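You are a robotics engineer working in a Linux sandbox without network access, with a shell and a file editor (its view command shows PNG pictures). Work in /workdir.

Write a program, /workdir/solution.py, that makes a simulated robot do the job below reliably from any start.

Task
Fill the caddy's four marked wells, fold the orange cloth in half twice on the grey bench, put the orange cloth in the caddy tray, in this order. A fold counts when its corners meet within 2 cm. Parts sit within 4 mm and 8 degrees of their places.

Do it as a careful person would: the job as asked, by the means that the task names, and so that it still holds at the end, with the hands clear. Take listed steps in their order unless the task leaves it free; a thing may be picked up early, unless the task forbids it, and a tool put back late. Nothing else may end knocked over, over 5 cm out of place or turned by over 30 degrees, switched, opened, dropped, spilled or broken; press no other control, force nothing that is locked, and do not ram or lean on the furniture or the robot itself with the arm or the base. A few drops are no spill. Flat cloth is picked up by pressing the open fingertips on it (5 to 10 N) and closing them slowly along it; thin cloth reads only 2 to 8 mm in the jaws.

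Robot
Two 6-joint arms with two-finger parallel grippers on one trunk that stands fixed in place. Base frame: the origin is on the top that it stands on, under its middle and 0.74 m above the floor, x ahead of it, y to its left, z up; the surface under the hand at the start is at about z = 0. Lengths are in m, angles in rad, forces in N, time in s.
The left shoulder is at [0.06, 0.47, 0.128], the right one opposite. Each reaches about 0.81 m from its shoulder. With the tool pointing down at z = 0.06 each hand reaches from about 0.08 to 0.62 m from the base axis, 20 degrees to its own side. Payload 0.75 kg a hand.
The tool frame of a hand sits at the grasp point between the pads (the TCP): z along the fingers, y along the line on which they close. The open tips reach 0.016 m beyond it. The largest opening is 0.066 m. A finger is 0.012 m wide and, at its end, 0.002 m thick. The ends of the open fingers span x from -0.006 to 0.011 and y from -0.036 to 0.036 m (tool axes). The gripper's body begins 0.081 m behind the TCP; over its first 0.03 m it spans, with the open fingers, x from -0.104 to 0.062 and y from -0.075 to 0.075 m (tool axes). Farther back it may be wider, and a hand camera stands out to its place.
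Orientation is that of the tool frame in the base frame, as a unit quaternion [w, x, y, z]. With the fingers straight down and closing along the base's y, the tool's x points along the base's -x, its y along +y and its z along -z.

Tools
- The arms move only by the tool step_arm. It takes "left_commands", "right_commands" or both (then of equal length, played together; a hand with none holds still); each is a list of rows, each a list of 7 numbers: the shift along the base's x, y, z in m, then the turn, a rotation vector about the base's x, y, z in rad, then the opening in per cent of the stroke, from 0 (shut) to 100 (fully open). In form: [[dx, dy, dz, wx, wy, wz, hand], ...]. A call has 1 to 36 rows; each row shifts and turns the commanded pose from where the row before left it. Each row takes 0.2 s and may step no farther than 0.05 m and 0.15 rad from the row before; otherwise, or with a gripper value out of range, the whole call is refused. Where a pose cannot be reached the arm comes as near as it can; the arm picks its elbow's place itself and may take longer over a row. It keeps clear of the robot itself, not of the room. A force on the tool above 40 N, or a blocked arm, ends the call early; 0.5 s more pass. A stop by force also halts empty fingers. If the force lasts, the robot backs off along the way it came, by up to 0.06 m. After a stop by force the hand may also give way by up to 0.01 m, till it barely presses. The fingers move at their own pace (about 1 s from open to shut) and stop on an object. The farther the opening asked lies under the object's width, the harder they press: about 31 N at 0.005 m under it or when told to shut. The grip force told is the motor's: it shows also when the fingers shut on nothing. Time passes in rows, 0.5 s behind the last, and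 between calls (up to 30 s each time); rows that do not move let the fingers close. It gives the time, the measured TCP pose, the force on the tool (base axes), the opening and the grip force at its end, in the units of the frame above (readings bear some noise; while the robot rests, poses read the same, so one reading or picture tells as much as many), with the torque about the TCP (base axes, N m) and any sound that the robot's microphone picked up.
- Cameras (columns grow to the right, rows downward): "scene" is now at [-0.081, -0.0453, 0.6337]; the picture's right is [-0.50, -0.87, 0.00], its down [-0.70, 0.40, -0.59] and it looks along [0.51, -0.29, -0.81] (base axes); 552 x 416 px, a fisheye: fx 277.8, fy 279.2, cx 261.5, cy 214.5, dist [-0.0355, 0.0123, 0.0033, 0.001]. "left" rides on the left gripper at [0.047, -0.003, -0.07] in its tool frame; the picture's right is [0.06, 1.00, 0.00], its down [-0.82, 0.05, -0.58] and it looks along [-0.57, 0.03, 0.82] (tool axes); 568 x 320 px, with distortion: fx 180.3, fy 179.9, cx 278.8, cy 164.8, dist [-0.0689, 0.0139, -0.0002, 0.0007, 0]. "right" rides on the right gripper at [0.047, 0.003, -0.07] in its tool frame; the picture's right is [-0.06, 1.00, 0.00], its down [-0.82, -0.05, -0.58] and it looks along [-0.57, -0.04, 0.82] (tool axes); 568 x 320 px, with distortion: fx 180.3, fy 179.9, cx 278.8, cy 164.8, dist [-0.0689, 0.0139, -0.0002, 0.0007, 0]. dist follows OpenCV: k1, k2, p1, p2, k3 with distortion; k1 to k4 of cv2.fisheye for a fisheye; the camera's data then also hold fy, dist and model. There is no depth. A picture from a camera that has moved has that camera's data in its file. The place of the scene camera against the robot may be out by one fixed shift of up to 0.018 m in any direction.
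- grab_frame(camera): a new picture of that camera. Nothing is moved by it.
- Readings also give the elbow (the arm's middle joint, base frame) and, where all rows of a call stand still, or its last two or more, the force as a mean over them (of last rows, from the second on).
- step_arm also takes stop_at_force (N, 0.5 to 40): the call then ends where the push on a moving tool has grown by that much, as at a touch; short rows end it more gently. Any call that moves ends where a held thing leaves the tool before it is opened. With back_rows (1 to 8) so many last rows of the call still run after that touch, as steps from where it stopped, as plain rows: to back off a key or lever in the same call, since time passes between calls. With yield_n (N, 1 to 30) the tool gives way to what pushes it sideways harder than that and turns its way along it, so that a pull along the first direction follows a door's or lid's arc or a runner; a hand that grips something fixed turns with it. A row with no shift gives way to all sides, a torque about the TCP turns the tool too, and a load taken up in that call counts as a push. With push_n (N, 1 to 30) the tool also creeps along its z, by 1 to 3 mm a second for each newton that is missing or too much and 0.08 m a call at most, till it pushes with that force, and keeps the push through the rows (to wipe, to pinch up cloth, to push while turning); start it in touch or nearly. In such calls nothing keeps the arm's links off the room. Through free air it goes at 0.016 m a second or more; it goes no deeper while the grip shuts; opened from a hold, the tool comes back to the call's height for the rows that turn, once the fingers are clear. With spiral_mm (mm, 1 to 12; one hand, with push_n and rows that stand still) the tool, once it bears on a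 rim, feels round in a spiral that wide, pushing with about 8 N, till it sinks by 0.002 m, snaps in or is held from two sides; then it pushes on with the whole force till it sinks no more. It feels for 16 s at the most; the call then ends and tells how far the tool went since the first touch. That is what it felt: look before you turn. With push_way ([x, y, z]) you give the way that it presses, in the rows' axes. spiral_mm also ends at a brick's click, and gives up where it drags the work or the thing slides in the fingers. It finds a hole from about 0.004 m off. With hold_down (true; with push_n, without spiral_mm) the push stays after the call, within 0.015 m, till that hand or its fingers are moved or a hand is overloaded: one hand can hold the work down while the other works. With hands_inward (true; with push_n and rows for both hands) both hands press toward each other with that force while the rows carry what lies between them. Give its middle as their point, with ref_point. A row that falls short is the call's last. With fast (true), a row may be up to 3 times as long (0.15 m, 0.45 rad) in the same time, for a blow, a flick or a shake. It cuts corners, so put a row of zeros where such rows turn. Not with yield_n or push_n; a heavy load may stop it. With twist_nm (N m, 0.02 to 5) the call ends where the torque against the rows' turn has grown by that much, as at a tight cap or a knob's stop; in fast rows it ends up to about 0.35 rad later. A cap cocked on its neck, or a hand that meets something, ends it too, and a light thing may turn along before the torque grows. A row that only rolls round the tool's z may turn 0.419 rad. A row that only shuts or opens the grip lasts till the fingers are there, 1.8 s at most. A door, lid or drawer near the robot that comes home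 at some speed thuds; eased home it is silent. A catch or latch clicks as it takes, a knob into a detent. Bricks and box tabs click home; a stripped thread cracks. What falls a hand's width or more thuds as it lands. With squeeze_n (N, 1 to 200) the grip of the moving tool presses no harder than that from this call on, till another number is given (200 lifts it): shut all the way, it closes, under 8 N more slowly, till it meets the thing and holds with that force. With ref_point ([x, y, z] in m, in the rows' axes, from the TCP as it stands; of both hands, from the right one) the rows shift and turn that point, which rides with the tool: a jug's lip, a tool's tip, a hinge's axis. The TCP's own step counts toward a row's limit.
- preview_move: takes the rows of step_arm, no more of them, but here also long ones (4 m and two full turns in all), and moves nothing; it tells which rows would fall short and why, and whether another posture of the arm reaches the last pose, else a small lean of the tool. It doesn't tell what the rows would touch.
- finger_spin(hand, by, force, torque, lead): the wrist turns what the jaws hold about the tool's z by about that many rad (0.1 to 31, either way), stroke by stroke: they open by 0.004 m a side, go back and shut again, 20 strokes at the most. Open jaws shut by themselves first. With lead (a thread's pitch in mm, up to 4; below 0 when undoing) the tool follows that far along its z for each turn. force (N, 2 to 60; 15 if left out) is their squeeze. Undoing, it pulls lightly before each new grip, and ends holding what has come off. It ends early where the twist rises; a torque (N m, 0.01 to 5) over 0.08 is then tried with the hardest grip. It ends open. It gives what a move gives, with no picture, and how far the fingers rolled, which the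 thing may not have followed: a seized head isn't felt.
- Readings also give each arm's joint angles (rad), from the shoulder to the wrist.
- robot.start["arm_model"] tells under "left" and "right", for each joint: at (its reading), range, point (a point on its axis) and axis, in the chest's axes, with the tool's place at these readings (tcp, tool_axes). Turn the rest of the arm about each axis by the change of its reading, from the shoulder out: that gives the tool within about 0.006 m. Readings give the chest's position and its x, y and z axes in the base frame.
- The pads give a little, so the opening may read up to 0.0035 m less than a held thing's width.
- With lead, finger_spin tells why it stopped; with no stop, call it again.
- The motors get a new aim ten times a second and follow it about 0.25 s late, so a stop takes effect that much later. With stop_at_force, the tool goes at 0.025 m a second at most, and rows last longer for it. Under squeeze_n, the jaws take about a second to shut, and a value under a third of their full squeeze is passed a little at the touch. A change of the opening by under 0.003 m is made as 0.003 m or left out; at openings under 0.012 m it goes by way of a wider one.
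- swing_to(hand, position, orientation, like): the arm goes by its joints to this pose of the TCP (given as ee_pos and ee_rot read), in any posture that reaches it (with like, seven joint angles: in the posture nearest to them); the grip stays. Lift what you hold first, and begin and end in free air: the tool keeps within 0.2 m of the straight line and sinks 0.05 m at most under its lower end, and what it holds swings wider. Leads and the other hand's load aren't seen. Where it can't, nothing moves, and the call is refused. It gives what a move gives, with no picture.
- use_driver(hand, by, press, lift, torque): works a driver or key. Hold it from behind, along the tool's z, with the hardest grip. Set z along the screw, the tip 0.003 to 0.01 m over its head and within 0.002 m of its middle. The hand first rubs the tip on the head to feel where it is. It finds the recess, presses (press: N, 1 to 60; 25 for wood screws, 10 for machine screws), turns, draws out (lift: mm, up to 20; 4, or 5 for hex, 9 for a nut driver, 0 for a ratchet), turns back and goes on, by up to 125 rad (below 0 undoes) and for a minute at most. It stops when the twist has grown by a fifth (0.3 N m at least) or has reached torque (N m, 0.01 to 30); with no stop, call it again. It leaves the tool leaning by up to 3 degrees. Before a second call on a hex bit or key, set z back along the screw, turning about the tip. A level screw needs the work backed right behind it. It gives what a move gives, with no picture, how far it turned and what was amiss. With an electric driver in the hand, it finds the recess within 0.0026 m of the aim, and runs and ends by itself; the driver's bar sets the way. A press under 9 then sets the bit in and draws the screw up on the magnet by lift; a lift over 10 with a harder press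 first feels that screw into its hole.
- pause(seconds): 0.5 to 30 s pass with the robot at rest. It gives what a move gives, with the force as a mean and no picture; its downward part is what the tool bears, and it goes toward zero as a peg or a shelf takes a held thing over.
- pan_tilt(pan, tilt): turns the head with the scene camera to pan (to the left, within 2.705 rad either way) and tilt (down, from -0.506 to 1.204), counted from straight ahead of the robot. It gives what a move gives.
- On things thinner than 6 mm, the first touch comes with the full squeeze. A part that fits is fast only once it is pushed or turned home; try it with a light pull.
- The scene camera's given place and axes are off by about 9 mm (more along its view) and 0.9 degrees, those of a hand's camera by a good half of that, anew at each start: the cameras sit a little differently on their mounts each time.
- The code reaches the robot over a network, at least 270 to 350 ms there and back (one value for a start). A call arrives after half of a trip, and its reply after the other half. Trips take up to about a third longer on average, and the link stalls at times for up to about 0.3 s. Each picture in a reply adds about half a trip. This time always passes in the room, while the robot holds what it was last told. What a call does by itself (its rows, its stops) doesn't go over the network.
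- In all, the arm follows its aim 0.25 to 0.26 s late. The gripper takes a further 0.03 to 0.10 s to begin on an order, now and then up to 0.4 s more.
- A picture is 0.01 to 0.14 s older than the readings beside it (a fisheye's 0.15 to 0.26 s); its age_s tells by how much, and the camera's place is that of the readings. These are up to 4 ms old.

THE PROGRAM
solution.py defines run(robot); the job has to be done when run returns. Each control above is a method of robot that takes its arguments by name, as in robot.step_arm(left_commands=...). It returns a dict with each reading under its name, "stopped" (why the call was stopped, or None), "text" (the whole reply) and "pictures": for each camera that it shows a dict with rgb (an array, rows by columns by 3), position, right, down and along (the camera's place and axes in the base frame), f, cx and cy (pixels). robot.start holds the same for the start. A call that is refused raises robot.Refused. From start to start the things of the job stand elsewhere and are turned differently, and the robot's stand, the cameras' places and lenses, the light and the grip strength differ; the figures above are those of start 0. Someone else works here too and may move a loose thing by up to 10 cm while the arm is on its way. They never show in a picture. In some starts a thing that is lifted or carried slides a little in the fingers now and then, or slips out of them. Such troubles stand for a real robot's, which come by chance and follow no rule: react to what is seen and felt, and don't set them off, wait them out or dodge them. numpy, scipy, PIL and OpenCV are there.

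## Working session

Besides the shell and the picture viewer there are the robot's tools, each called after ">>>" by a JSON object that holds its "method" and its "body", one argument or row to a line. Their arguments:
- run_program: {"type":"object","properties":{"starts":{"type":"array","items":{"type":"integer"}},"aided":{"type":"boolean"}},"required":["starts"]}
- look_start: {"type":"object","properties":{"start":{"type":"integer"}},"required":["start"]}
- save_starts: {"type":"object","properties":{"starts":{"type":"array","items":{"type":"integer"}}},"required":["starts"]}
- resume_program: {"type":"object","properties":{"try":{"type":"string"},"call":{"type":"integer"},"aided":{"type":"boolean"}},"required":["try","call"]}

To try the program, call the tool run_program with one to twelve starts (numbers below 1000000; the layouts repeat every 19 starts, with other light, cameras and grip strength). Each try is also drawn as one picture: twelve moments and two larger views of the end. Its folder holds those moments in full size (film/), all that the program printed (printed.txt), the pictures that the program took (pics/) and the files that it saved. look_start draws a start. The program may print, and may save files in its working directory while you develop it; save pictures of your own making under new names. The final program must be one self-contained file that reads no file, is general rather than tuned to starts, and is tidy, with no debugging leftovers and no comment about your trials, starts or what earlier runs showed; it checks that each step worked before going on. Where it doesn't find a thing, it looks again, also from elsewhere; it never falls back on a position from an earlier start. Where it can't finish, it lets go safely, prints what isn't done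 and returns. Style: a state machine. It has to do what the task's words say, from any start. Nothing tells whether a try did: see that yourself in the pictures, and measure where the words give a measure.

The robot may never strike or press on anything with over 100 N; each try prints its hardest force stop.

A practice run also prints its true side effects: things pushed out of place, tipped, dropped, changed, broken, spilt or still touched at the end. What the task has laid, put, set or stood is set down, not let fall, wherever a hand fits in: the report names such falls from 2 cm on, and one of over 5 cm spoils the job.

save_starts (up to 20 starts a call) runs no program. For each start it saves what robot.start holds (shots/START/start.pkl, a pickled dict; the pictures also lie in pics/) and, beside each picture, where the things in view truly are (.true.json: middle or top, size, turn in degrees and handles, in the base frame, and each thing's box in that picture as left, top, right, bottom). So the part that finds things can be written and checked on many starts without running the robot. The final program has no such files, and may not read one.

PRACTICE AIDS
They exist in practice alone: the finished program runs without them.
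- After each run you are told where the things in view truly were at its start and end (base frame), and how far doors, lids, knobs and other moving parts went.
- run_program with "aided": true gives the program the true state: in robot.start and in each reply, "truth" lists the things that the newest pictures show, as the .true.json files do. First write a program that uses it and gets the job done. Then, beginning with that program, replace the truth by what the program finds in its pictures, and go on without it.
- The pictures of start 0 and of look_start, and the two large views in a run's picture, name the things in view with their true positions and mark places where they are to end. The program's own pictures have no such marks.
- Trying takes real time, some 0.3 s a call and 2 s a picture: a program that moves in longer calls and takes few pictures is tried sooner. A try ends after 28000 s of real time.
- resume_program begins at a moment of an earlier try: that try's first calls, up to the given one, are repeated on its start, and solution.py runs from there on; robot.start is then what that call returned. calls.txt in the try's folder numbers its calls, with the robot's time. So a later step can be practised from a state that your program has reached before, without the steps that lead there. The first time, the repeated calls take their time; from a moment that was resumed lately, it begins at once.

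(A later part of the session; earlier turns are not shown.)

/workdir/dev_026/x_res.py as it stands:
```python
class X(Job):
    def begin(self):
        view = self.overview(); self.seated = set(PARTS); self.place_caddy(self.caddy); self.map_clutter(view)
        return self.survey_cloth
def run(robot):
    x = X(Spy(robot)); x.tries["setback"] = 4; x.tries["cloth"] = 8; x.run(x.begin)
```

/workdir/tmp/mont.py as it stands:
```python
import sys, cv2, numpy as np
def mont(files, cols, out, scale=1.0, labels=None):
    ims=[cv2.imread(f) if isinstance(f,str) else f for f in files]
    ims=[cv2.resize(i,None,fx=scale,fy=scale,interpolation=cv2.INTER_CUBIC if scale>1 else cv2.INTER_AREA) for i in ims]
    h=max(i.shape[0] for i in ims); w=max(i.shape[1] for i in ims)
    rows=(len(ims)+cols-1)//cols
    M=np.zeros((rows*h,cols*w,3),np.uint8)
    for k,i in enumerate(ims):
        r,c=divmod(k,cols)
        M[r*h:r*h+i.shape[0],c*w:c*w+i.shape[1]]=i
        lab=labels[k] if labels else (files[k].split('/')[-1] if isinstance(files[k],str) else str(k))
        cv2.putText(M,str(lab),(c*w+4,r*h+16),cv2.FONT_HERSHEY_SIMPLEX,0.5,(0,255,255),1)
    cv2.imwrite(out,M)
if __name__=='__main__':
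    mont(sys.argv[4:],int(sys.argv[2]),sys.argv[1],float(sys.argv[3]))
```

```bash
cd /workdir; cat dev/p8_job.py
```

```text
# ---------------------------------------------------------------- the job

PARK = {"left": (np.array([0.22, 0.5, 0.25]), tool_axes(0.0)), "right": (np.array([0.25, -0.47, 0.25]), tool_axes(0.0))}
LOOKOUTS = (("right", (0.28, -0.2, 0.3)), ("left", (0.28, 0.15, 0.3)), ("right", (0.45, -0.2, 0.26)),
            ("left", (0.45, 0.15, 0.26)))
SLIDES = [(slid, turned) for turned in (0.0, 0.2, -0.2, 0.45, -0.45)        # how a part may have moved in the fingers
          for slid in (0.0, 0.007, 0.014, 0.021, 0.028, 0.035, 0.042, -0.007)]
PART_TRIES = 12


class Wells:
    """A state machine: each state does one step, checks it and returns the state that follows."""

    def __init__(self, robot):
        self.arms = Arms(robot)
        self.caddy = None
        self.caddy_seen = None          # the caddy as the scene camera has it
        self.caddy_error = None         # the caddy as the right hand has it, in the axes of caddy_seen
        self.parts = {}                 # where each part was last seen
        self.seated = set()
        self.misses = []                # (part, place) where a closer look did not find it
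        self.tries = Counter()
        self.move = None                # the move under way
        self.held = None                # pose of the held part in tool axes
        self.clutter = np.zeros((0, 4))

    # ------------------------------------------------------------ shared steps

    def obstacles(self, but=None):
        rows = [POLE, self.clutter] + [footprint(part, pose) for part, pose in self.parts.items() if part is not but]
        if self.caddy is not None:
            corners = self.caddy.outline(margin=-0.004)
            for a, b in zip(corners, np.roll(corners, 1, axis=0)):
                rows += [[[*spot[:2], 0.004, Caddy.TOP]] for spot in np.linspace(a, b, 12)]
        return np.vstack(rows)

    def travel(self, hand, goal, load=None, but=None, step=0.045):
        """Takes a hand, with the points of its load (tool axes), to a pose over whatever stands between."""
        points = hand_points(self.arms.opening[hand])
        points = points if load is None else np.vstack([points, load])
        self.arms.move({hand: route(hand, self.arms.pose[hand], goal, points, self.obstacles(but))}, step)

    def park(self):
        arms, paths = self.arms, {}
        for hand in HANDS:
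            tcp, axes = arms.pose[hand]
            if np.linalg.norm(tcp - PARK[hand][0]) > 0.04:
                start = (level(tcp, max(tcp[2], 0.2)), axes)
                poses = route(hand, start, PARK[hand], hand_points(STROKE), self.obstacles())
                paths[hand] = [start] + poses + poses[-1:] * (4 - len(poses))
        if paths:
            arms.move(paths, 0.048)

    def overview(self):
        """Parks the hands and takes a scene picture, in which the caddy is found anew."""
        self.park()
        for pan in (0.0, -0.45, 0.45):
            self.arms.head(pan, 1.0)
            view = self.arms.look("scene")
            if self.seated:
                middle, yaws, spread = self.caddy.origin, self.caddy.yaw + np.arange(-0.6, 0.61, 0.15), 0.16
            else:
                middle, yaws, spread = np.array([0.38, -0.1, 0.0]), np.arange(0, 6.28, 0.17), 0.33
            score, caddy = Caddy.search(view, middle, yaws, spread)
            log("overview caddy", score)  #D
            if score > 0.3:
                self.caddy_seen = Caddy.search(view, caddy.origin, caddy.yaw + np.arange(-0.15, 0.16, 0.02), 0.02)[1]
                self.place_caddy(self.caddy_seen)
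                return view
        raise Setback("the caddy is not in sight")

    def place_caddy(self, caddy):
        self.caddy = caddy
        self.parts.update({part: caddy.seat(part) for part in self.seated})

    def map_clutter(self, view, but_cloth=False):
        """Notes where the bench is not bare, leaving out the caddy and the parts."""
        plan = Plan((0.36, 0.0), 0.62, 0.004)
        known = np.any([view.mask("teal", 0.5)] + [part.cover(view, pose, 0.008) for part, pose in self.parts.items()], 0)
        if but_cloth:
            cloth = cv2.morphologyEx(np.uint8(view.mask("orange")), cv2.MORPH_OPEN, np.ones((4, 4), np.uint8))
            known |= cv2.dilate(cloth, np.ones((9, 9), np.uint8)) > 0
        busy = plan.lay(view, ((view.sat > 0.14) | (view.val < 0.55)) & ~known) > 0.5
        busy &= plan.fill(self.caddy.outline(margin=0.03)) == 0
        busy &= (plan.points[..., 0] > 0.08) & (plan.points[..., 0] < WALL_X - 0.03)
        spots, counts = np.unique(np.round(plan.points[busy][:, :2] / 0.02), axis=0, return_counts=True)
        spots = 0.02 * spots[counts > 2]
        soft = view.holds(view.mask("orange"), view.project(np.c_[spots, np.zeros(len(spots))]))
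        self.clutter = np.c_[spots, np.full(len(spots), 0.01), np.where(soft, 0.03, 0.042)]

    # ------------------------------------------------------------ filling the wells

    def locate(self, view, part):
        """Looks for a part anywhere in a picture but in its well, standing or lying; gives the fit and its pose."""
        def doubt(spot):
            failed = sum(other is part and np.linalg.norm(level(spot - place)) < 0.08 for other, place in self.misses)
            return 0.15 * failed + (0.3 if abs(spot[1]) > 0.42 else 0) + (1 if abs(spot[1]) > 0.7 else 0)

        free = view.free
        view.free = free & ~np.any([other.cover(view, self.caddy.seat(other), 0.006) for other in self.seated] + [~free], 0)
        score, pose = part.search(view, doubt)
        if score < 0.6 or self.tries[part]:
            fallen = part.search(view, doubt, lying=True)
            log("lying", fallen)  #D
            score, pose = max((score, pose), (fallen[0] - 0.05, fallen[1]), key=first)
        view.free = free
        log("locate", part.name, score, pose)  #D
        return score, pose

    def in_well(self, view, part):
        """How well the picture fits the part standing in its well."""
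        free, view.free = view.free, view.free & ~view.mask("teal", 0.5)
        score, _ = part.slide(view, self.caddy.seat(part), 0.007, 0.001)
        view.free = free
        log("in_well", part.name, score)  #D
        return score

    def survey(self):
        """Finds the caddy and the parts. One that was seated may be hidden; it counts unless it is seen elsewhere."""
        view = self.overview()
        self.parts = {}
        for part in PARTS:
            inside = self.in_well(view, part)
            score, pose = self.locate(view, part) if inside < 0.4 else (0.0, None)
            if score > (0.65 if part in self.seated else 0.35) and (
                    inside < 0.15 or np.linalg.norm(pose.foot - self.caddy.seat(part).foot) > 0.02):
                self.seated.discard(part)
                self.parts[part] = pose
            elif inside > 0.15:
                self.seated.add(part)
        self.place_caddy(self.caddy)
        self.map_clutter(view)
        if len(self.seated) == len(PARTS):
            return self.survey_cloth
        return self.choose_part if len(self.parts) == len(PARTS) else self.search_bench

    def search_bench(self):
        """Looks through the hand cameras for the parts that the scene camera does not show."""
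        for hand, point in LOOKOUTS:
            missing = [part for part in PARTS if part not in self.parts]
            if missing:
                self.arms.opening[hand] = STROKE
                self.travel(hand, (np.array(point), tool_axes(outward(hand, np.array(point)), 0.1)))
                view = self.arms.look(hand)
                for part in missing:
                    score, pose = self.locate(view, part)
                    if score > 0.3:
                        self.parts[part] = pose
                self.park()
        return self.choose_part

    def plan_for(self, part):
        """Straight into the well if that is comfortable, else first to a better place or back onto its foot."""
        pose, obstacles = self.parts[part], self.obstacles(part)
        if pose.axis[2] < 0.7:
            spots = free_spots(obstacles, self.caddy, level(pose.foot), 4)
            move = plan_move(part, pose, [Pose(spot, UP) for spot in spots], HANDS, (0.95, 1.05, 1.15), obstacles)
            turned = [Pose(spot + part.radius * UP - part.grip * axis, axis) for spot in spots[:2] for axis in ring(10)]
            if not np.isfinite(move.cost):
                turned = [goal for goal in turned if any(
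                    best_grasp(hand, part, goal, 1.0, obstacles)[0] < 5 for hand in HANDS)]
                move = plan_move(part, pose, turned, HANDS, (1.57, 1.3, 1.85, 1.05, 2.1), obstacles)
            return move
        move = plan_move(part, pose, [self.caddy.seat(part)], ["right"], (0.2, 0.1, 0.0, 0.3, 0.4, 0.5, 0.6), obstacles)
        if move.cost > 6:
            spots = free_spots(obstacles, self.caddy, np.array([0.25, -0.1, 0.0]), 3)
            goals = [Pose(spot, UP) for spot in spots if np.linalg.norm(spot - pose.foot) > 0.06]
            relay = plan_move(part, pose, goals, HANDS, (0.2, 0.0, 0.4, 0.6, 0.8), obstacles)
            move = min(move, relay._replace(cost=relay.cost + 6 + 3 * self.tries[part]), key=first)
        return move

    def choose_part(self):
        """Takes the far wells first, so that the hand camera has the empty ones under it."""
        waiting = [part for part in self.parts if part not in self.seated and self.tries[part] < PART_TRIES]
        for part in sorted(waiting, key=lambda part: -np.linalg.norm(self.caddy.seat(part).foot - SHOULDER["right"])):
            self.move = self.plan_for(part)
            log("plan", part.name, self.move.cost, self.move.hand, self.move.goal)  #D
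            if np.isfinite(self.move.cost):
                self.tries[part] += 1
                return self.approach_part
        return None

    def see_part(self, view, part, tracking):
        """Finds a loose part in a hand camera's picture, where it was last seen or near there."""
        def upright(pose):
            return np.r_[pose.axis[:2] / 0.05, pose.foot[2] / 0.012]

        def fallen(pose):
            return np.r_[pose.axis[2] / 0.1, (pose.foot[2] - part.radius) / 0.012]

        last = self.parts[part]
        best = part.fit(view, last, upright if last.axis[2] > 0.7 else fallen) if tracking else (0.0, None)
        for lying in (False, True):
            if best[0] < 0.5:
                score, pose = part.search(view, lambda spot: int(np.linalg.norm(level(spot - last.foot)) > 0.18), lying)
                if score > 0.35:
                    best = max(best, part.fit(view, pose, fallen if lying else upright), key=first)
        log("see_part", part.name, best)  #D
        if best[1]: draw(view, part.edges(view, best[1])[1])  #D
        return best[1] if best[0] > 0.4 else None

    def approach_part(self):
        """Looks at the part from above and from close by, and plans anew if it is not as it was planned for."""
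        _, part, hand, axes, _, _ = self.move
        arms = self.arms
        if np.linalg.norm(arms.pose[other_hand(hand)][0] - PARK[other_hand(hand)][0]) > 0.04:
            self.park()
        arms.opening[hand] = STROKE
        for close in (False, True):
            last = self.parts[part]
            tcp = grasp_at(part, last, axes)
            if close:
                arms.move({hand: [(level(tcp, arms.pose[hand][0][2]), axes), (tcp + 0.04 * UP, axes)]}, 0.025, 1.0)
            else:
                self.travel(hand, (tcp + 0.095 * axes[:, 2] / axes[2, 2], axes))
            pose = self.see_part(arms.look(hand), part, close)
            if pose is None:
                self.misses.append((part, last.foot))
                return self.survey
            self.parts[part] = pose
            moved = np.linalg.norm(level(pose.foot - last.foot))
            if moved > (0.015 if close else 0.05) or pose.axis @ last.axis < 0.97:
                arms.shift({hand: 0.06 * close * UP})
                return self.choose_part
        return self.grip_part

    def grip_part(self):
        _, part, hand, axes, _, _ = self.move
        arms, pose = self.arms, self.parts[part]
        if pose.axis[2] < 0.7:
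            axes = turn(np.cross(axes[:, 1], unit(axes[:, 1] - pose.axis * (axes[:, 1] @ pose.axis)))) @ axes
        tcp = grasp_at(part, pose, axes)
        arms.opening[hand] = min(STROKE, part.width + 0.02)
        arms.move({hand: [(level(tcp, arms.pose[hand][0][2]), axes), (tcp, axes)]}, 0.015, 1.0)
        arms.settle({hand: tcp}, np.zeros(3), np.array([0.002, 0.002, 0.003]))
        tcp, axes = arms.pose[hand]
        self.held = Pose((pose.foot - tcp) @ axes * [1, 0, 1], unit(pose.axis @ axes * [1, 0, 1]))
        arms.grip({hand: part.width + 0.004})
        arms.grip({hand: 0.0})
        self.check_grip()
        return self.carry_part

    def check_grip(self):
        if self.arms.gap(self.move.hand) < 0.008:
            raise Setback(f"the {self.move.part.name} is not in the fingers")

    def see_held(self, view):
        """Measures how the part sits in the fingers, where it may have slid or turned; gives its pose."""
        self.check_grip()
        part, (tcp, axes) = self.move.part, self.arms.pose[self.move.hand]
        last = Pose(tcp + axes @ self.held.foot, axes @ self.held.axis)
        up = (tcp - last.foot) @ last.axis
        free, view.free = view.free, view.free & ~self.caddy.mouth(view, part)
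        best = (part.agreement(view, last) + 0.06, last)
        for slid, turned in SLIDES:
            if best[0] < 0.4 or slid == turned == 0:
                axis = turn(turned * axes[:, 1]) @ last.axis
                guess = Pose(last.foot + up * last.axis - (up + slid) * axis, axis)

                def prior(pose):
                    off = pose.foot - guess.foot + (up + slid) * (pose.axis - axis)
                    return np.r_[off @ axes / [0.004, 0.0015, 0.008], (pose.axis - axis) @ axes / [0.06, 0.04, 0.06]]

                share, pose = part.fit(view, guess, prior)
                best = max(best, (share - 2 * abs(slid) - 0.2 * abs(turned), pose), key=first)
        pose = best[1] if best[0] > 0.25 else last
        log("see_held", round(best[0], 2), (1000 * self.held.foot).round(1), "->", (1000 * (pose.foot - tcp) @ axes).round(1), np.degrees(pose.axis @ axes).round(1))  #D
        draw(view, part.edges(view, pose)[1])  #D
        self.held = Pose((pose.foot - tcp) @ axes, pose.axis @ axes)
        view.free = free & ~part.cover(view, pose)
        return pose

    def holding_at(self, foot, axis, axes):
        """The tool pose near these axes that puts the held part's foot and axis there."""
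        axes = turn(np.cross(axes @ self.held.axis, axis)) @ axes
        return foot - axes @ self.held.foot, axes

    def load(self):
        """Points round both ends of the held part (tool axes)."""
        part, (foot, axis) = self.move.part, self.held
        return np.vstack([end + part.radius * ring(8) @ frame(axis).T for end in (foot, foot + part.height * axis)])

    def carry_part(self):
        """Lifts the part, finds the caddy through the hand's camera and takes the part over its well."""
        _, part, hand, _, axes, goal = self.move
        arms = self.arms
        arms.shift({hand: 0.05 * UP}, 0.015)
        self.see_held(arms.look(hand))
        if np.linalg.norm(goal.foot - self.caddy.seat(part).foot) > 0.001:
            return self.stand_part
        seen, error = self.caddy_seen, self.caddy_error
        if error:
            self.place_caddy(Caddy(seen.at(error.origin), seen.axes @ error.axes))
        lean = np.arccos(-self.holding_at(goal.foot, UP, axes)[1][2, 2])
        if not error or self.tries[part] > 1:
            self.place_caddy(self.look_for_caddy(0.15, 0.04)[1][-1])
        self.see_caddy(*self.look_for_caddy(0.08, -0.01), 0.01)
        seat = self.caddy.seat(part)
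        if np.linalg.norm(seat.foot - goal.foot) > 0.05:
            cost, axes = best_grasp(hand, part, seat, lean, self.obstacles(part))
            if not np.isfinite(cost):
                raise Setback("the well is out of reach")
        self.travel(hand, self.holding_at(seat.foot + 0.05 * seat.axis, seat.axis, axes), self.load(), part, 0.02)
        return self.align_part

    def look_for_caddy(self, height, back):
        """Takes the held part that high over its well and that far short of it; gives a picture and guesses."""
        _, part, hand, _, axes, _ = self.move
        tcp, axes = self.holding_at(self.caddy.seat(part).foot + height * UP, UP, axes)
        axes = turn(max(np.arccos(-axes[2, 2]) - 0.22, 0.0) * axes[:, 1]) @ axes
        tcp = tcp + back * unit(level(axes[:, 0])) 
        while np.linalg.norm(tcp - WRIST_TO_TCP * axes[:, 2] - SHOULDER[hand]) > 0.58:
            tcp = tcp - 0.01 * way(outward(hand, tcp))
        self.travel(hand, (tcp, axes), self.load(), part, 0.03)
        view = self.arms.look(hand)
        self.see_held(view)
        score, found = Caddy.search(view, self.caddy.origin, self.caddy.yaw + np.arange(-0.6, 0.61, 0.05), 0.13)
        log("caddy search", score, found and found.origin - self.caddy.origin)  #D
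        return view, [self.caddy] + [found] * (score > 0.04)

    def see_caddy(self, view, guesses, leeway):
        """Fits the caddy in a hand camera's picture, leaving out what the parts in its wells cover."""
        def fit(guess):
            view.free = ~np.any([~free] + [part.cover(view, guess.seat(part), 0.002) for part in self.seated], 0)
            return guess.fit(view, self.move.part.well, leeway)

        free = view.free
        count, caddy = max(map(fit, guesses), key=first)
        if count < 45 and leeway > 0.003:
            shifted = [Caddy(guess.origin + shift, guess.axes) for guess in guesses
                       for shift in np.vstack([0.007 * ring(6), 0.015 * ring(10)])]
            count, caddy = max((count + 3, caddy), *map(fit, shifted), key=first)
        log("see_caddy", count, caddy.at(Caddy.WELLS[self.move.part.well]), np.degrees(caddy.axes[:2, 2]).round(1))  #D
        draw(view, view.project(caddy.at(caddy.edges(caddy.local(view.origin))[0])))  #D
        draw(view, caddy.match(view, 2)[1], colour=(0, 0, 255))  #D
        if count < 20 and leeway > 0.003:
            raise Setback("the wells cannot be made out")
        if count >= 10:
            self.place_caddy(caddy)

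    def see_offset(self, leeway):
        """From one picture of both: the held part's foot and axis against the mouth of its well (caddy axes)."""
        view = self.arms.look(self.move.hand)
        pose = self.see_held(view)
        self.see_caddy(view, [self.caddy], leeway)
        miss, axis = self.caddy.local(pose.foot) - Caddy.WELLS[self.move.part.well], pose.axis @ self.caddy.axes
        log("OFFSET", (1000 * miss).round(1), np.degrees(axis[:2]).round(1))  #D
        return miss, np.linalg.norm(axis[:2])

    def align_part(self):
        """Brings the foot just over the well, upright."""
        part, hand, arms = self.move.part, self.move.hand, self.arms
        for look in range(6):
            miss, lean = self.see_offset(0.002 if look else 0.006)
            if look and np.linalg.norm(miss[:2]) < 0.0008 + 0.0002 * look and 0.001 < miss[2] < 0.009 and lean < 0.06:
                break
            mouth, up = self.caddy.at(Caddy.WELLS[part.well]), self.caddy.axes[:, 2]
            if lean > 0.03 or np.linalg.norm(miss[:2]) > 0.008:
                arms.move({hand: [self.holding_at(mouth + 0.018 * up, up, arms.pose[hand][1])]}, 0.015, 1.0)
            arms.settle({hand: mouth + 0.005 * up}, self.held.foot, np.array([0.0006, 0.0006, 0.002]), run_up=True)
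        return self.seat_part

    def seat_part(self):
        """Lowers the part into the well, every other time feeling for it, and lets go only when it is seen to be in."""
        part, hand, arms = self.move.part, self.move.hand, self.arms
        if self.tries[part] % 2:
            arms.shift({hand: -0.016 * UP}, 0.003)
        else:
            arms.press({hand: [0.0] * 3}, 6, spiral_mm=5)
            log("SPIRAL", arms.reply["text"][:300])  #D
        miss, _ = self.see_offset(0.002)
        if miss[2] > -0.004 or np.linalg.norm(miss[:2]) > 0.005:
            arms.shift({hand: 0.04 * UP}, 0.01)
            self.tries[part] += 1
            if self.tries[part] >= PART_TRIES:
                raise Setback(f"the {part.name} does not go into its well")
            return self.align_part
        arms.shift({hand: -(Caddy.TOP - Caddy.FLOOR + miss[2] + 0.001) * UP}, 0.004)
        self.seated.add(part)
        self.parts[part] = self.caddy.seat(part)
        self.caddy_error = Caddy(self.caddy_seen.local(self.caddy.origin), self.caddy_seen.axes.T @ self.caddy.axes)
        return self.release_part

    def stand_part(self):
        """Sets the held part down on the bench."""
        _, part, hand, _, axes, goal = self.move
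        self.travel(hand, self.holding_at(goal.foot + 0.035 * UP, goal.axis, axes), self.load(), part, 0.03)
        self.see_held(self.arms.look(hand))
        self.arms.move({hand: [self.holding_at(goal.foot + 0.012 * UP, goal.axis, axes)]}, 0.01, 1.0)
        self.arms.touch([hand], 3)
        self.parts[part] = goal
        return self.release_part

    def release_part(self):
        hand, arms = self.move.hand, self.arms
        self.held = None
        arms.grip({hand: self.move.part.width + 0.014}, 3)
        arms.shift({hand: 0.09 * UP}, 0.02)
        return self.survey

    # ------------------------------------------------------------ setbacks

    def recover(self):
        """Puts back a part that is still held, frees the hands and starts from a new look."""
        arms = self.arms
        if self.held is not None:
            arms.grip({self.move.hand: 0.0})
        if self.held is not None and arms.gap(self.move.hand) > 0.008:
            if self.move.goal is self.parts[self.move.part]:
                return self.lower_part
            self.move = self.move._replace(place=self.move.pick, goal=self.parts[self.move.part])
            arms.shift({self.move.hand: 0.04 * UP}, 0.02)
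            self.see_held(arms.look(self.move.hand))
            return self.stand_part
        self.held = None
        arms.grip({hand: max(arms.gap(hand), 0.045) for hand in HANDS})
        return self.survey

    def lower_part(self):
        """The last resort for a held part: straight down until it rests."""
        self.held = None
        self.arms.touch([self.move.hand], 3)
        return self.release_part
```

```bash
cd /workdir; cat dev/p1_base.py dev/p7_dbg.py dev/x_res.py; cat tmp/rel.sh tmp/s.sh tmp/l.sh tmp/m.sh; ls runs | tail -30
```

```text
"""Fill the caddy's wells, fold the cloth twice and lay it in the caddy's tray."""
from collections import Counter, namedtuple
from itertools import combinations, permutations, product

import cv2
import numpy as np
from scipy.ndimage import gaussian_filter1d, maximum_filter1d
from scipy.spatial.transform import Rotation

# ---------------------------------------------------------------- geometry

UP = np.array([0.0, 0.0, 1.0])
HANDS = ("left", "right")
SHOULDER = {"left": np.array([0.06, 0.47, 0.128]), "right": np.array([0.06, -0.47, 0.128])}
UPPER_ARM, FOREARM, WRIST_TO_TCP = 0.3059, 0.3, 0.2
SLACK = np.array([0.015, 0.045, 0.03, 0.012, 0.018, 0.016])     # more than friction lets each joint trail by
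STROKE = 0.066
TIP = np.array([0.003, 0.0, 0.016])         # middle of the fingertips, tool axes
WALL_X, TALL = 0.72, 0.5
POLE = np.array([[0.0, 0.0, 0.045, TALL]])  # the head's pole as an obstacle: x, y, radius, top


def first(pair):
    return pair[0]


def unit(v):
    return v / (np.linalg.norm(v, axis=-1, keepdims=True) + 1e-12)


def wrap(angle):
    return (angle + np.pi) % (2 * np.pi) - np.pi


def level(v, z=0.0):
    """The same place on the bench, at height z."""
    return np.array([v[0], v[1], z])


def way(angle):
    return np.array([np.cos(angle), np.sin(angle), 0.0])


def bearing(v):
    return np.arctan2(v[1], v[0])


def turn(rotvec):
    return Rotation.from_rotvec(rotvec).as_matrix()


def turn_between(start, end):
    return Rotation.from_matrix(end @ start.T).as_rotvec()


def tool_axes(yaw, lean=0.0, toward=None):
    """Fingers down, the camera facing along yaw, then the fingers leant toward a bearing."""
    toward = yaw if toward is None else toward
    return turn(lean * way(toward - np.pi / 2)) @ turn(yaw * UP) @ np.diag([-1.0, 1.0, -1.0])


def other_hand(hand):
    return HANDS[1 - HANDS.index(hand)]


def outward(hand, point):
    return bearing(point - SHOULDER[hand])


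def reachable(hand, point, axes, span=0.585):
    """Whether the arm holds this pose elbow-up, clear of its joint limits and of a straight wrist."""
    wrist = point - WRIST_TO_TCP * axes[:, 2] - SHOULDER[hand]
    reach = np.linalg.norm(wrist)
    past_pole = np.clip(-SHOULDER[hand][:2] @ wrist[:2] / (wrist[:2] @ wrist[:2]), 0, 1) * wrist + SHOULDER[hand]
    if not 0.17 < reach < span or np.linalg.norm(past_pole[:2]) < 0.11:
        return False
    slope = np.arctan2(np.hypot(wrist[0], wrist[1]), wrist[2])
    fore = slope + np.arccos((FOREARM ** 2 + reach ** 2 - UPPER_ARM ** 2) / (2 * FOREARM * reach))
    m = (turn(bearing(wrist) * UP) @ turn([0, fore, 0])).T @ axes
    roll, pitch, spin = np.arctan2(m[1, 2], m[0, 2]), np.arccos(m[2, 2]), np.arctan2(m[2, 1], -m[2, 0])
    return abs(bearing(wrist)) < 2.2 and abs(roll) < 1.5 and 0.25 < pitch < 2.1 and abs(spin) < 2.85


def within_reach(hand, point, axes):
    """The pose, with the fingers leant outward as far as the arm needs to get to the point."""
    out = point - SHOULDER[hand]
    for _ in range(30):
        if np.linalg.norm(out - WRIST_TO_TCP * axes[:, 2]) > 0.592:
            axes = turn(0.04 * np.cross(axes[:, 2], unit(out))) @ axes
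    return point, axes


# ---------------------------------------------------------------- pictures

# hue range in degrees, least saturation, range of brightness (the bench has 1)
COLOURS = {
    "teal": (178, 201, 0.25, 0.0, 1.2),
    "blue": (203, 222, 0.30, 0.3, 1.6),
    "green": (115, 155, 0.30, 0.25, 1.4),
    "red": (-10, 13, 0.35, 0.3, 1.5),
    "brown": (12, 40, 0.22, 0.15, 0.66),
    "orange": (16, 38, 0.30, 0.15, 2.0),
}


class View:
    """One picture with its camera model; the colours are balanced so that the bench is white."""

    def __init__(self, shot):
        self.origin = np.array(shot["position"], float)
        self.axes = np.array([shot["right"], shot["down"], shot["along"]], float)
        self.focal = np.array([shot["f"], shot["fy"]])
        self.centre = np.array([shot["cx"], shot["cy"]])
        self.dist = np.array(shot["dist"], float)
        self.fisheye = shot["model"] == "fisheye"
        rgb = np.asarray(shot["rgb"], np.float32)
        self.height, self.width = rgb.shape[:2]
        some = rgb[::3, ::3].reshape(-1, 3)
        top = some.max(1)
        grey = some[(top > 90) & (top < 250) & (some.min(1) > 0.68 * top)]
        self.rgb = rgb / (np.median(grey, 0) if len(grey) > 50 else np.float32(170))
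        self.hue, self.sat, self.val = cv2.split(
            cv2.cvtColor(cv2.GaussianBlur(self.rgb, (0, 0), 0.8), cv2.COLOR_RGB2HSV))
        self.free = np.ones((self.height, self.width), bool)        # pixels that nothing known covers

    def mask(self, colour, strict=1.0):
        if colour == "white":
            return (self.sat < 0.2) & (self.val > 0.55)
        if colour == "black":
            return (self.sat < 0.3) & (self.val < 0.5)
        low, high, sat, dark, bright = COLOURS[colour]
        tinted = ((self.hue - low) % 360 < high - low) & (self.sat > strict * sat)
        return tinted & (self.val > dark) & (self.val < bright)

    def project(self, points):
        local = (np.asarray(points) - self.origin) @ self.axes.T
        xy = local[..., :2] / np.maximum(local[..., 2:], 1e-3)
        r2 = (xy ** 2).sum(-1, keepdims=True)
        k = self.dist
        if self.fisheye:
            r = np.sqrt(r2) + 1e-9
            t = np.arctan(r)
            xy = xy * t * np.polyval([*k[::-1], 1.0], t * t) / r
        else:
            r2 = np.minimum(r2, 6.0)
            skew = 2 * xy * (xy @ k[[3, 2]])[..., None] + r2 * k[[3, 2]]
            xy = xy * (1 + r2 * (k[0] + r2 * (k[1] + r2 * k[4]))) + skew
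        return xy * self.focal + self.centre

    def rays(self, pixels):
        pixels = np.asarray(pixels, float).reshape(-1, 1, 2)
        matrix = np.diag([*self.focal, 1.0])
        matrix[:2, 2] = self.centre
        undo = cv2.fisheye.undistortPoints if self.fisheye else cv2.undistortPoints
        xy = undo(pixels, matrix, self.dist).reshape(-1, 2)
        return unit(np.c_[xy, np.ones(len(xy))] @ self.axes)

    def on_plane(self, pixels, z=0.0):
        rays = self.rays(pixels)
        return self.origin + rays * ((z - self.origin[2]) / np.minimum(rays[:, 2:], -0.05))

    def inside(self, pixels, margin=2):
        return ((pixels >= margin) & (pixels < np.array([self.width, self.height]) - 1 - margin)).all(-1)

    def sample(self, image, pixels):
        """Values of an image at a two-dimensional array of pixel positions; 0 beyond the picture."""
        pixels = np.asarray(pixels, np.float32)
        return cv2.remap(image.astype(np.float32), pixels[..., 0], pixels[..., 1], cv2.INTER_LINEAR)

    def holds(self, mask, pixels):
        return self.sample(mask, pixels[None])[0] > 0.5

    def snap(self, signal, pixels, normals, reach):
        """Moves each pixel along its normal to where the signal falls most steeply; also gives that fall."""
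        steps = np.arange(-reach - 1.0, reach + 1.25, 0.5)
        along = normals[:, ::-1] * [1, -1]
        lines = pixels[:, None] + steps[:, None] * normals[:, None]
        profile = sum(self.sample(signal, lines + side * along[:, None]) for side in (-1, 0, 1)) / 3
        fall = profile[:, :-3] - profile[:, 3:]
        fall = np.linalg.norm(fall, axis=-1) if fall.ndim == 3 else fall
        middle = steps[:-3] + 0.75
        best = (fall * (1 - 0.4 * (middle / reach) ** 2))[:, 1:-1].argmax(1) + 1
        before, peak, after = (fall[np.arange(len(best)), best + i] for i in (-1, 0, 1))
        shift = np.clip(0.5 * (after - before) / np.maximum(2 * peak - before - after, 1e-6), -1, 1)
        return pixels + (middle[best] + 0.5 * shift)[:, None] * normals, peak

    def normals(self, points, tangents, away):
        """Picture normals of edges through points, on the side to which away points."""
        pixels = self.project(points)
        normals = unit(self.project(points + 1e-3 * tangents) - pixels)[:, ::-1] * [1, -1]
        side = ((self.project(points + 1e-3 * away) - pixels) * normals).sum(1, keepdims=True)
        return pixels, normals * np.where(side < 0, -1, 1)


class Plan:
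    """A square grid over a level plane, onto which pictures are laid out as seen from above."""

    def __init__(self, middle, half, cell, z=0.0):
        self.cell, self.size = cell, 2 * int(half / cell) + 1
        self.corner = np.array(middle[:2]) - cell * (self.size // 2)
        grid = np.stack(np.meshgrid(*[np.arange(self.size)] * 2), -1)
        self.points = np.dstack([self.place(grid), np.full(grid.shape[:2], z)])

    def place(self, cells):
        return self.corner + np.asarray(cells) * self.cell

    def cells(self, points):
        return (np.asarray(points)[..., :2] - self.corner) / self.cell

    def lay(self, view, image):
        return view.sample(image, view.project(self.points))

    def fill(self, polygon):
        image = np.zeros((self.size, self.size), np.uint8)
        return cv2.fillPoly(image, [np.int32(np.round(16 * self.cells(polygon)))], 1, shift=4)


def hull(points):
    return cv2.convexHull(np.float32(points)[:, :2].copy())[:, 0].astype(float)


def ring(count, start=0.0, end=2 * np.pi):
    angles = start + (np.arange(count) + 0.5) * (end - start) / count
    return np.c_[np.cos(angles), np.sin(angles), np.zeros(count)]


import time, pickle  #D
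np.set_printoptions(precision=4, suppress=True, linewidth=220)  #D
DBG = dict(n=0, file=None, truth=None, count=0)  #D
def log(*a):  #D
    DBG["file"] = DBG["file"] or open("log.txt", "w")  #D
    print(f"#{DBG['n']}", *a, file=DBG["file"], flush=True)  #D
def draw(view, pixels, save=False, colour=(0, 255, 255), k=2):  #D
    if not hasattr(view, "im"): view.im = cv2.resize(np.uint8(np.clip(view.rgb * 170, 0, 255))[..., ::-1].copy(), None, fx=k, fy=k, interpolation=cv2.INTER_CUBIC)  #D
    for p in np.clip(pixels, -999, 999): cv2.circle(view.im, (int((p[0] + .5) * k), int((p[1] + .5) * k)), 1, colour, -1)  #D
    cv2.imwrite(f"d{DBG['n']:04d}.jpg", view.im)  #D
def keep(name, image): cv2.imwrite(f"{name}{DBG['n']:04d}.jpg", image)  #D
class Spy:  #D
    def __init__(s, robot): s.r, s.start, s.Refused, s.f = robot, robot.start, robot.Refused, open("data.pkl", "wb"); DBG["truth"] = robot.start.get("truth"); s.fix()  #D
    def fix(s):  #D
        if "left" not in (s.start.get("pictures") or {}) or "right" not in s.start["pictures"] or "left_ee_pos" not in s.start:  #D
            s.start = dict(s.pause(seconds=0.5)); s.start["pictures"] = {h: s.grab_frame(camera=h)["pictures"][h] for h in HANDS}  #D
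    def __getattr__(s, name):  #D
        def call(**k):  #D
            r = getattr(s.r, name)(**k); DBG["n"] += 1  #D
            if r.get("truth"): DBG["truth"] = r["truth"]  #D
            q = {a: v for a, v in r.items() if a != "pictures"}; q["pictures"] = {c: {a: v for a, v in p.items() if a != "rgb"} for c, p in (r.get("pictures") or {}).items()}  #D
            pickle.dump(dict(n=DBG["n"], name=name, k=k, r=q), s.f); s.f.flush()  #D
            return r  #D
        return call  #D
def truth(name="orange cloth"): return next((t for t in DBG["truth"] or [] if t["name"] == name), None)  #D
def show(outline, corners=(), marks=(), name="c"):  #D
    plan = outline.plan; k = 420 / plan.size; im = cv2.resize(np.uint8(np.clip(plan.lay(outline.view, outline.view.rgb) * 170, 0, 255))[..., ::-1].transpose(1, 0, 2)[::-1, ::-1].copy(), None, fx=k, fy=k, interpolation=cv2.INTER_CUBIC)  #D
    px = lambda p: tuple(int(v) for v in (plan.size - 0.5 - plan.cells(p)[::-1]) * k)  #D
    for i, c in enumerate(corners):  #D
        cv2.line(im, px(c.tip), px(c.tip - 0.015 * c.inward), (255, 0, 0), 1); cv2.putText(im, f"{c.score:.2f}"[1:], px(c.tip - 0.02 * c.inward), 0, 0.4, (255, 0, 0), 1)  #D
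    for m in marks: cv2.circle(im, px(m), 4, (0, 0, 255), 1)  #D
    t = truth()  #D
    if t:  #D
        for i, c in enumerate(t["own_corners"]): cv2.putText(im, str(i), tuple(np.add(px(np.array(c)), (-4, 4))), 0, 0.4, (0, 110, 0), 1)  #D
        log("TRUTH", t["lies_open"], np.array(t["own_corners"]).ravel())  #D
    keep(name, im)  #D
def snap(view, name): keep(name, cv2.cvtColor(np.uint8(np.clip(view.rgb * 170, 0, 255)), cv2.COLOR_RGB2BGR))  #D
def T(tag):  #D
    t = truth()  #D
    if t:  #D
        c = np.array(t["own_corners"]); d = np.linalg.norm(c[:, None] - c, axis=2) * 1000  #D
        log("T", tag, t["lies_open"], t["top_z"], " ".join(str(np.round(1000 * p).astype(int)) for p in c), "meet", sorted(int(d[i, j]) for i in range(4) for j in range(i) if d[i, j] < 70))  #D
def near_truth(p):  #D
    t = truth()  #D
    if t:  #D
        c = np.array(t["own_corners"]) - p; i = np.linalg.norm(c, axis=1).argmin(); return int(i), np.round(1000 * c[i]).astype(int)  #D
class X(Job):
    def begin(self):
        self.park(); self.arms.head(0.0, 1.0); self.arms.look("scene")
        c, t = np.array(truth("teal caddy")["centre"]), np.array(truth("caddy tray")["top"])
        self.caddy = Caddy(level(c), turn((bearing(c - t) - np.pi / 2) * UP)); self.seated = set(PARTS)
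        self.creases = V.get("creases", []); self.tries["cloth"] = V.get("cloth", 7); self.tries["setback"] = 4
        return self.survey_cloth
def run(robot):
    x = X(Spy(robot)); x.run(x.begin)
#!/bin/bash
cd /workdir; (cat dev/${2:-x_rel.py}; echo "V = $1") > tmp/x_v.py; dev/build.sh tmp/x_v.py; date
#!/bin/bash
# summary of a run: s.sh prefix [regex]
for d in /workdir/runs/$1_start*; do echo "--- $(basename $d): $(grep -c . $d/calls.txt) calls, $(tail -1 $d/calls.txt | cut -d' ' -f2) s"; grep -E "${2:-SETBACK}" $d/log.txt | sed 's/np.float64//g; s/array//g; s/Pose(foot=//; s/, axis=/ /' | tr -s ' ' | cut -c1-${3:-110} | awk '{printf "%s | ", $0} END {print ""}'; grep -A8 Traceback $d/printed.txt | tail -5; done
#!/bin/bash
cd /workdir; for d in runs/$1; do echo "--- $d"; grep -E "${2:-SETBACK|PINCH|STATE}" $d/log.txt | sed 's/np.float64//g; s/array//g' | tr -s ' ' | cut -c1-${3:-150}; grep -A12 Traceback $d/printed.txt | tail -6; done
#!/bin/bash
# m.sh "run glob" letters cols scale [first] [count]
cd /workdir; L=""; for d in runs/$1; do L="$L $(ls $d/[$2]0*.jpg | sort -t/ -k3.2 | tail -n +${5:-1} | head -${6:-40})"; done; python tmp/mont.py tmp/a.png $3 $4 $L
019_start10
019_start11
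019_start12
019_start16
019_start17
019_start2
019_start4
019_start5
019_start6
019_start9
020_start0
021_start0
021_start1
021_start10
021_start11
021_start12
021_start16
021_start18
021_start2
021_start4
021_start5
021_start6
021_start9
022_start5
023_start5
024_start5
025_start5
026_start5
027_start5
028_start5
```

```bash
cd /workdir; cat tmp/ed.py; cat tmp/rounds.py; python tmp/rounds.py 021 6 0.6 4 && echo ok
```

```text
class F:
    def __init__(s,n): s.f='/workdir/dev/'+[x for x in __import__('os').listdir('/workdir/dev') if x.startswith(n) and x.endswith('.py')][0]; s.s=open(s.f).read()
    def rep(s,a,b):
        assert s.s.count(a)==1,(a,s.s.count(a)); s.s=s.s.replace(a,b); open(s.f,'w').write(s.s); return s
    def between(s,a,b,new):
        assert s.s.count(a)==1,(a,s.s.count(a)); i=s.s.index(a); j=s.s.index(b,i+1) if b else len(s.s); s.s=s.s[:i]+new+s.s[j:]; open(s.f,'w').write(s.s); return s
import sys,glob,cv2,re,numpy as np
sys.path.insert(0,'/workdir/tmp')
from mont import mont
pre,cols,scale=sys.argv[1],int(sys.argv[2]),float(sys.argv[3]); fs=[];lb=[]
for s in sys.argv[4:]:
    r=f'/workdir/runs/{pre}_start{s}'; L=open(r+'/log.txt').read()
    f=sorted(glob.glob(r+'/s0*.jpg'))[:cols]
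    for x in f:
        im=cv2.imread(x); n=int(x[-8:-4]); px=lambda p:(int(210-(p[1]-.12)/.72*420),int(210-(p[0]-.36)/.72*420))
        m=re.search(rf'#{n} DRAG.*?\[([^]]*)\].*\[([^]]*)\]',L)
        if m: cv2.arrowedLine(im,px(np.array(m[1].replace(',',' ').split(),float)),px(np.array(m[2].replace(',',' ').split(),float)),(0,0,255),1,tipLength=0.05)
        fs.append(im[:390,30:390])
    fs+=[np.zeros((390,360,3),np.uint8)]*(cols-len(f)); lb+=[f'{s}:{x[-7:-4]}' for x in f]+['']*(cols-len(f))
mont(fs,cols*(2 if cols<5 else 1),'/workdir/tmp/a.png',scale,lb)
ok
```

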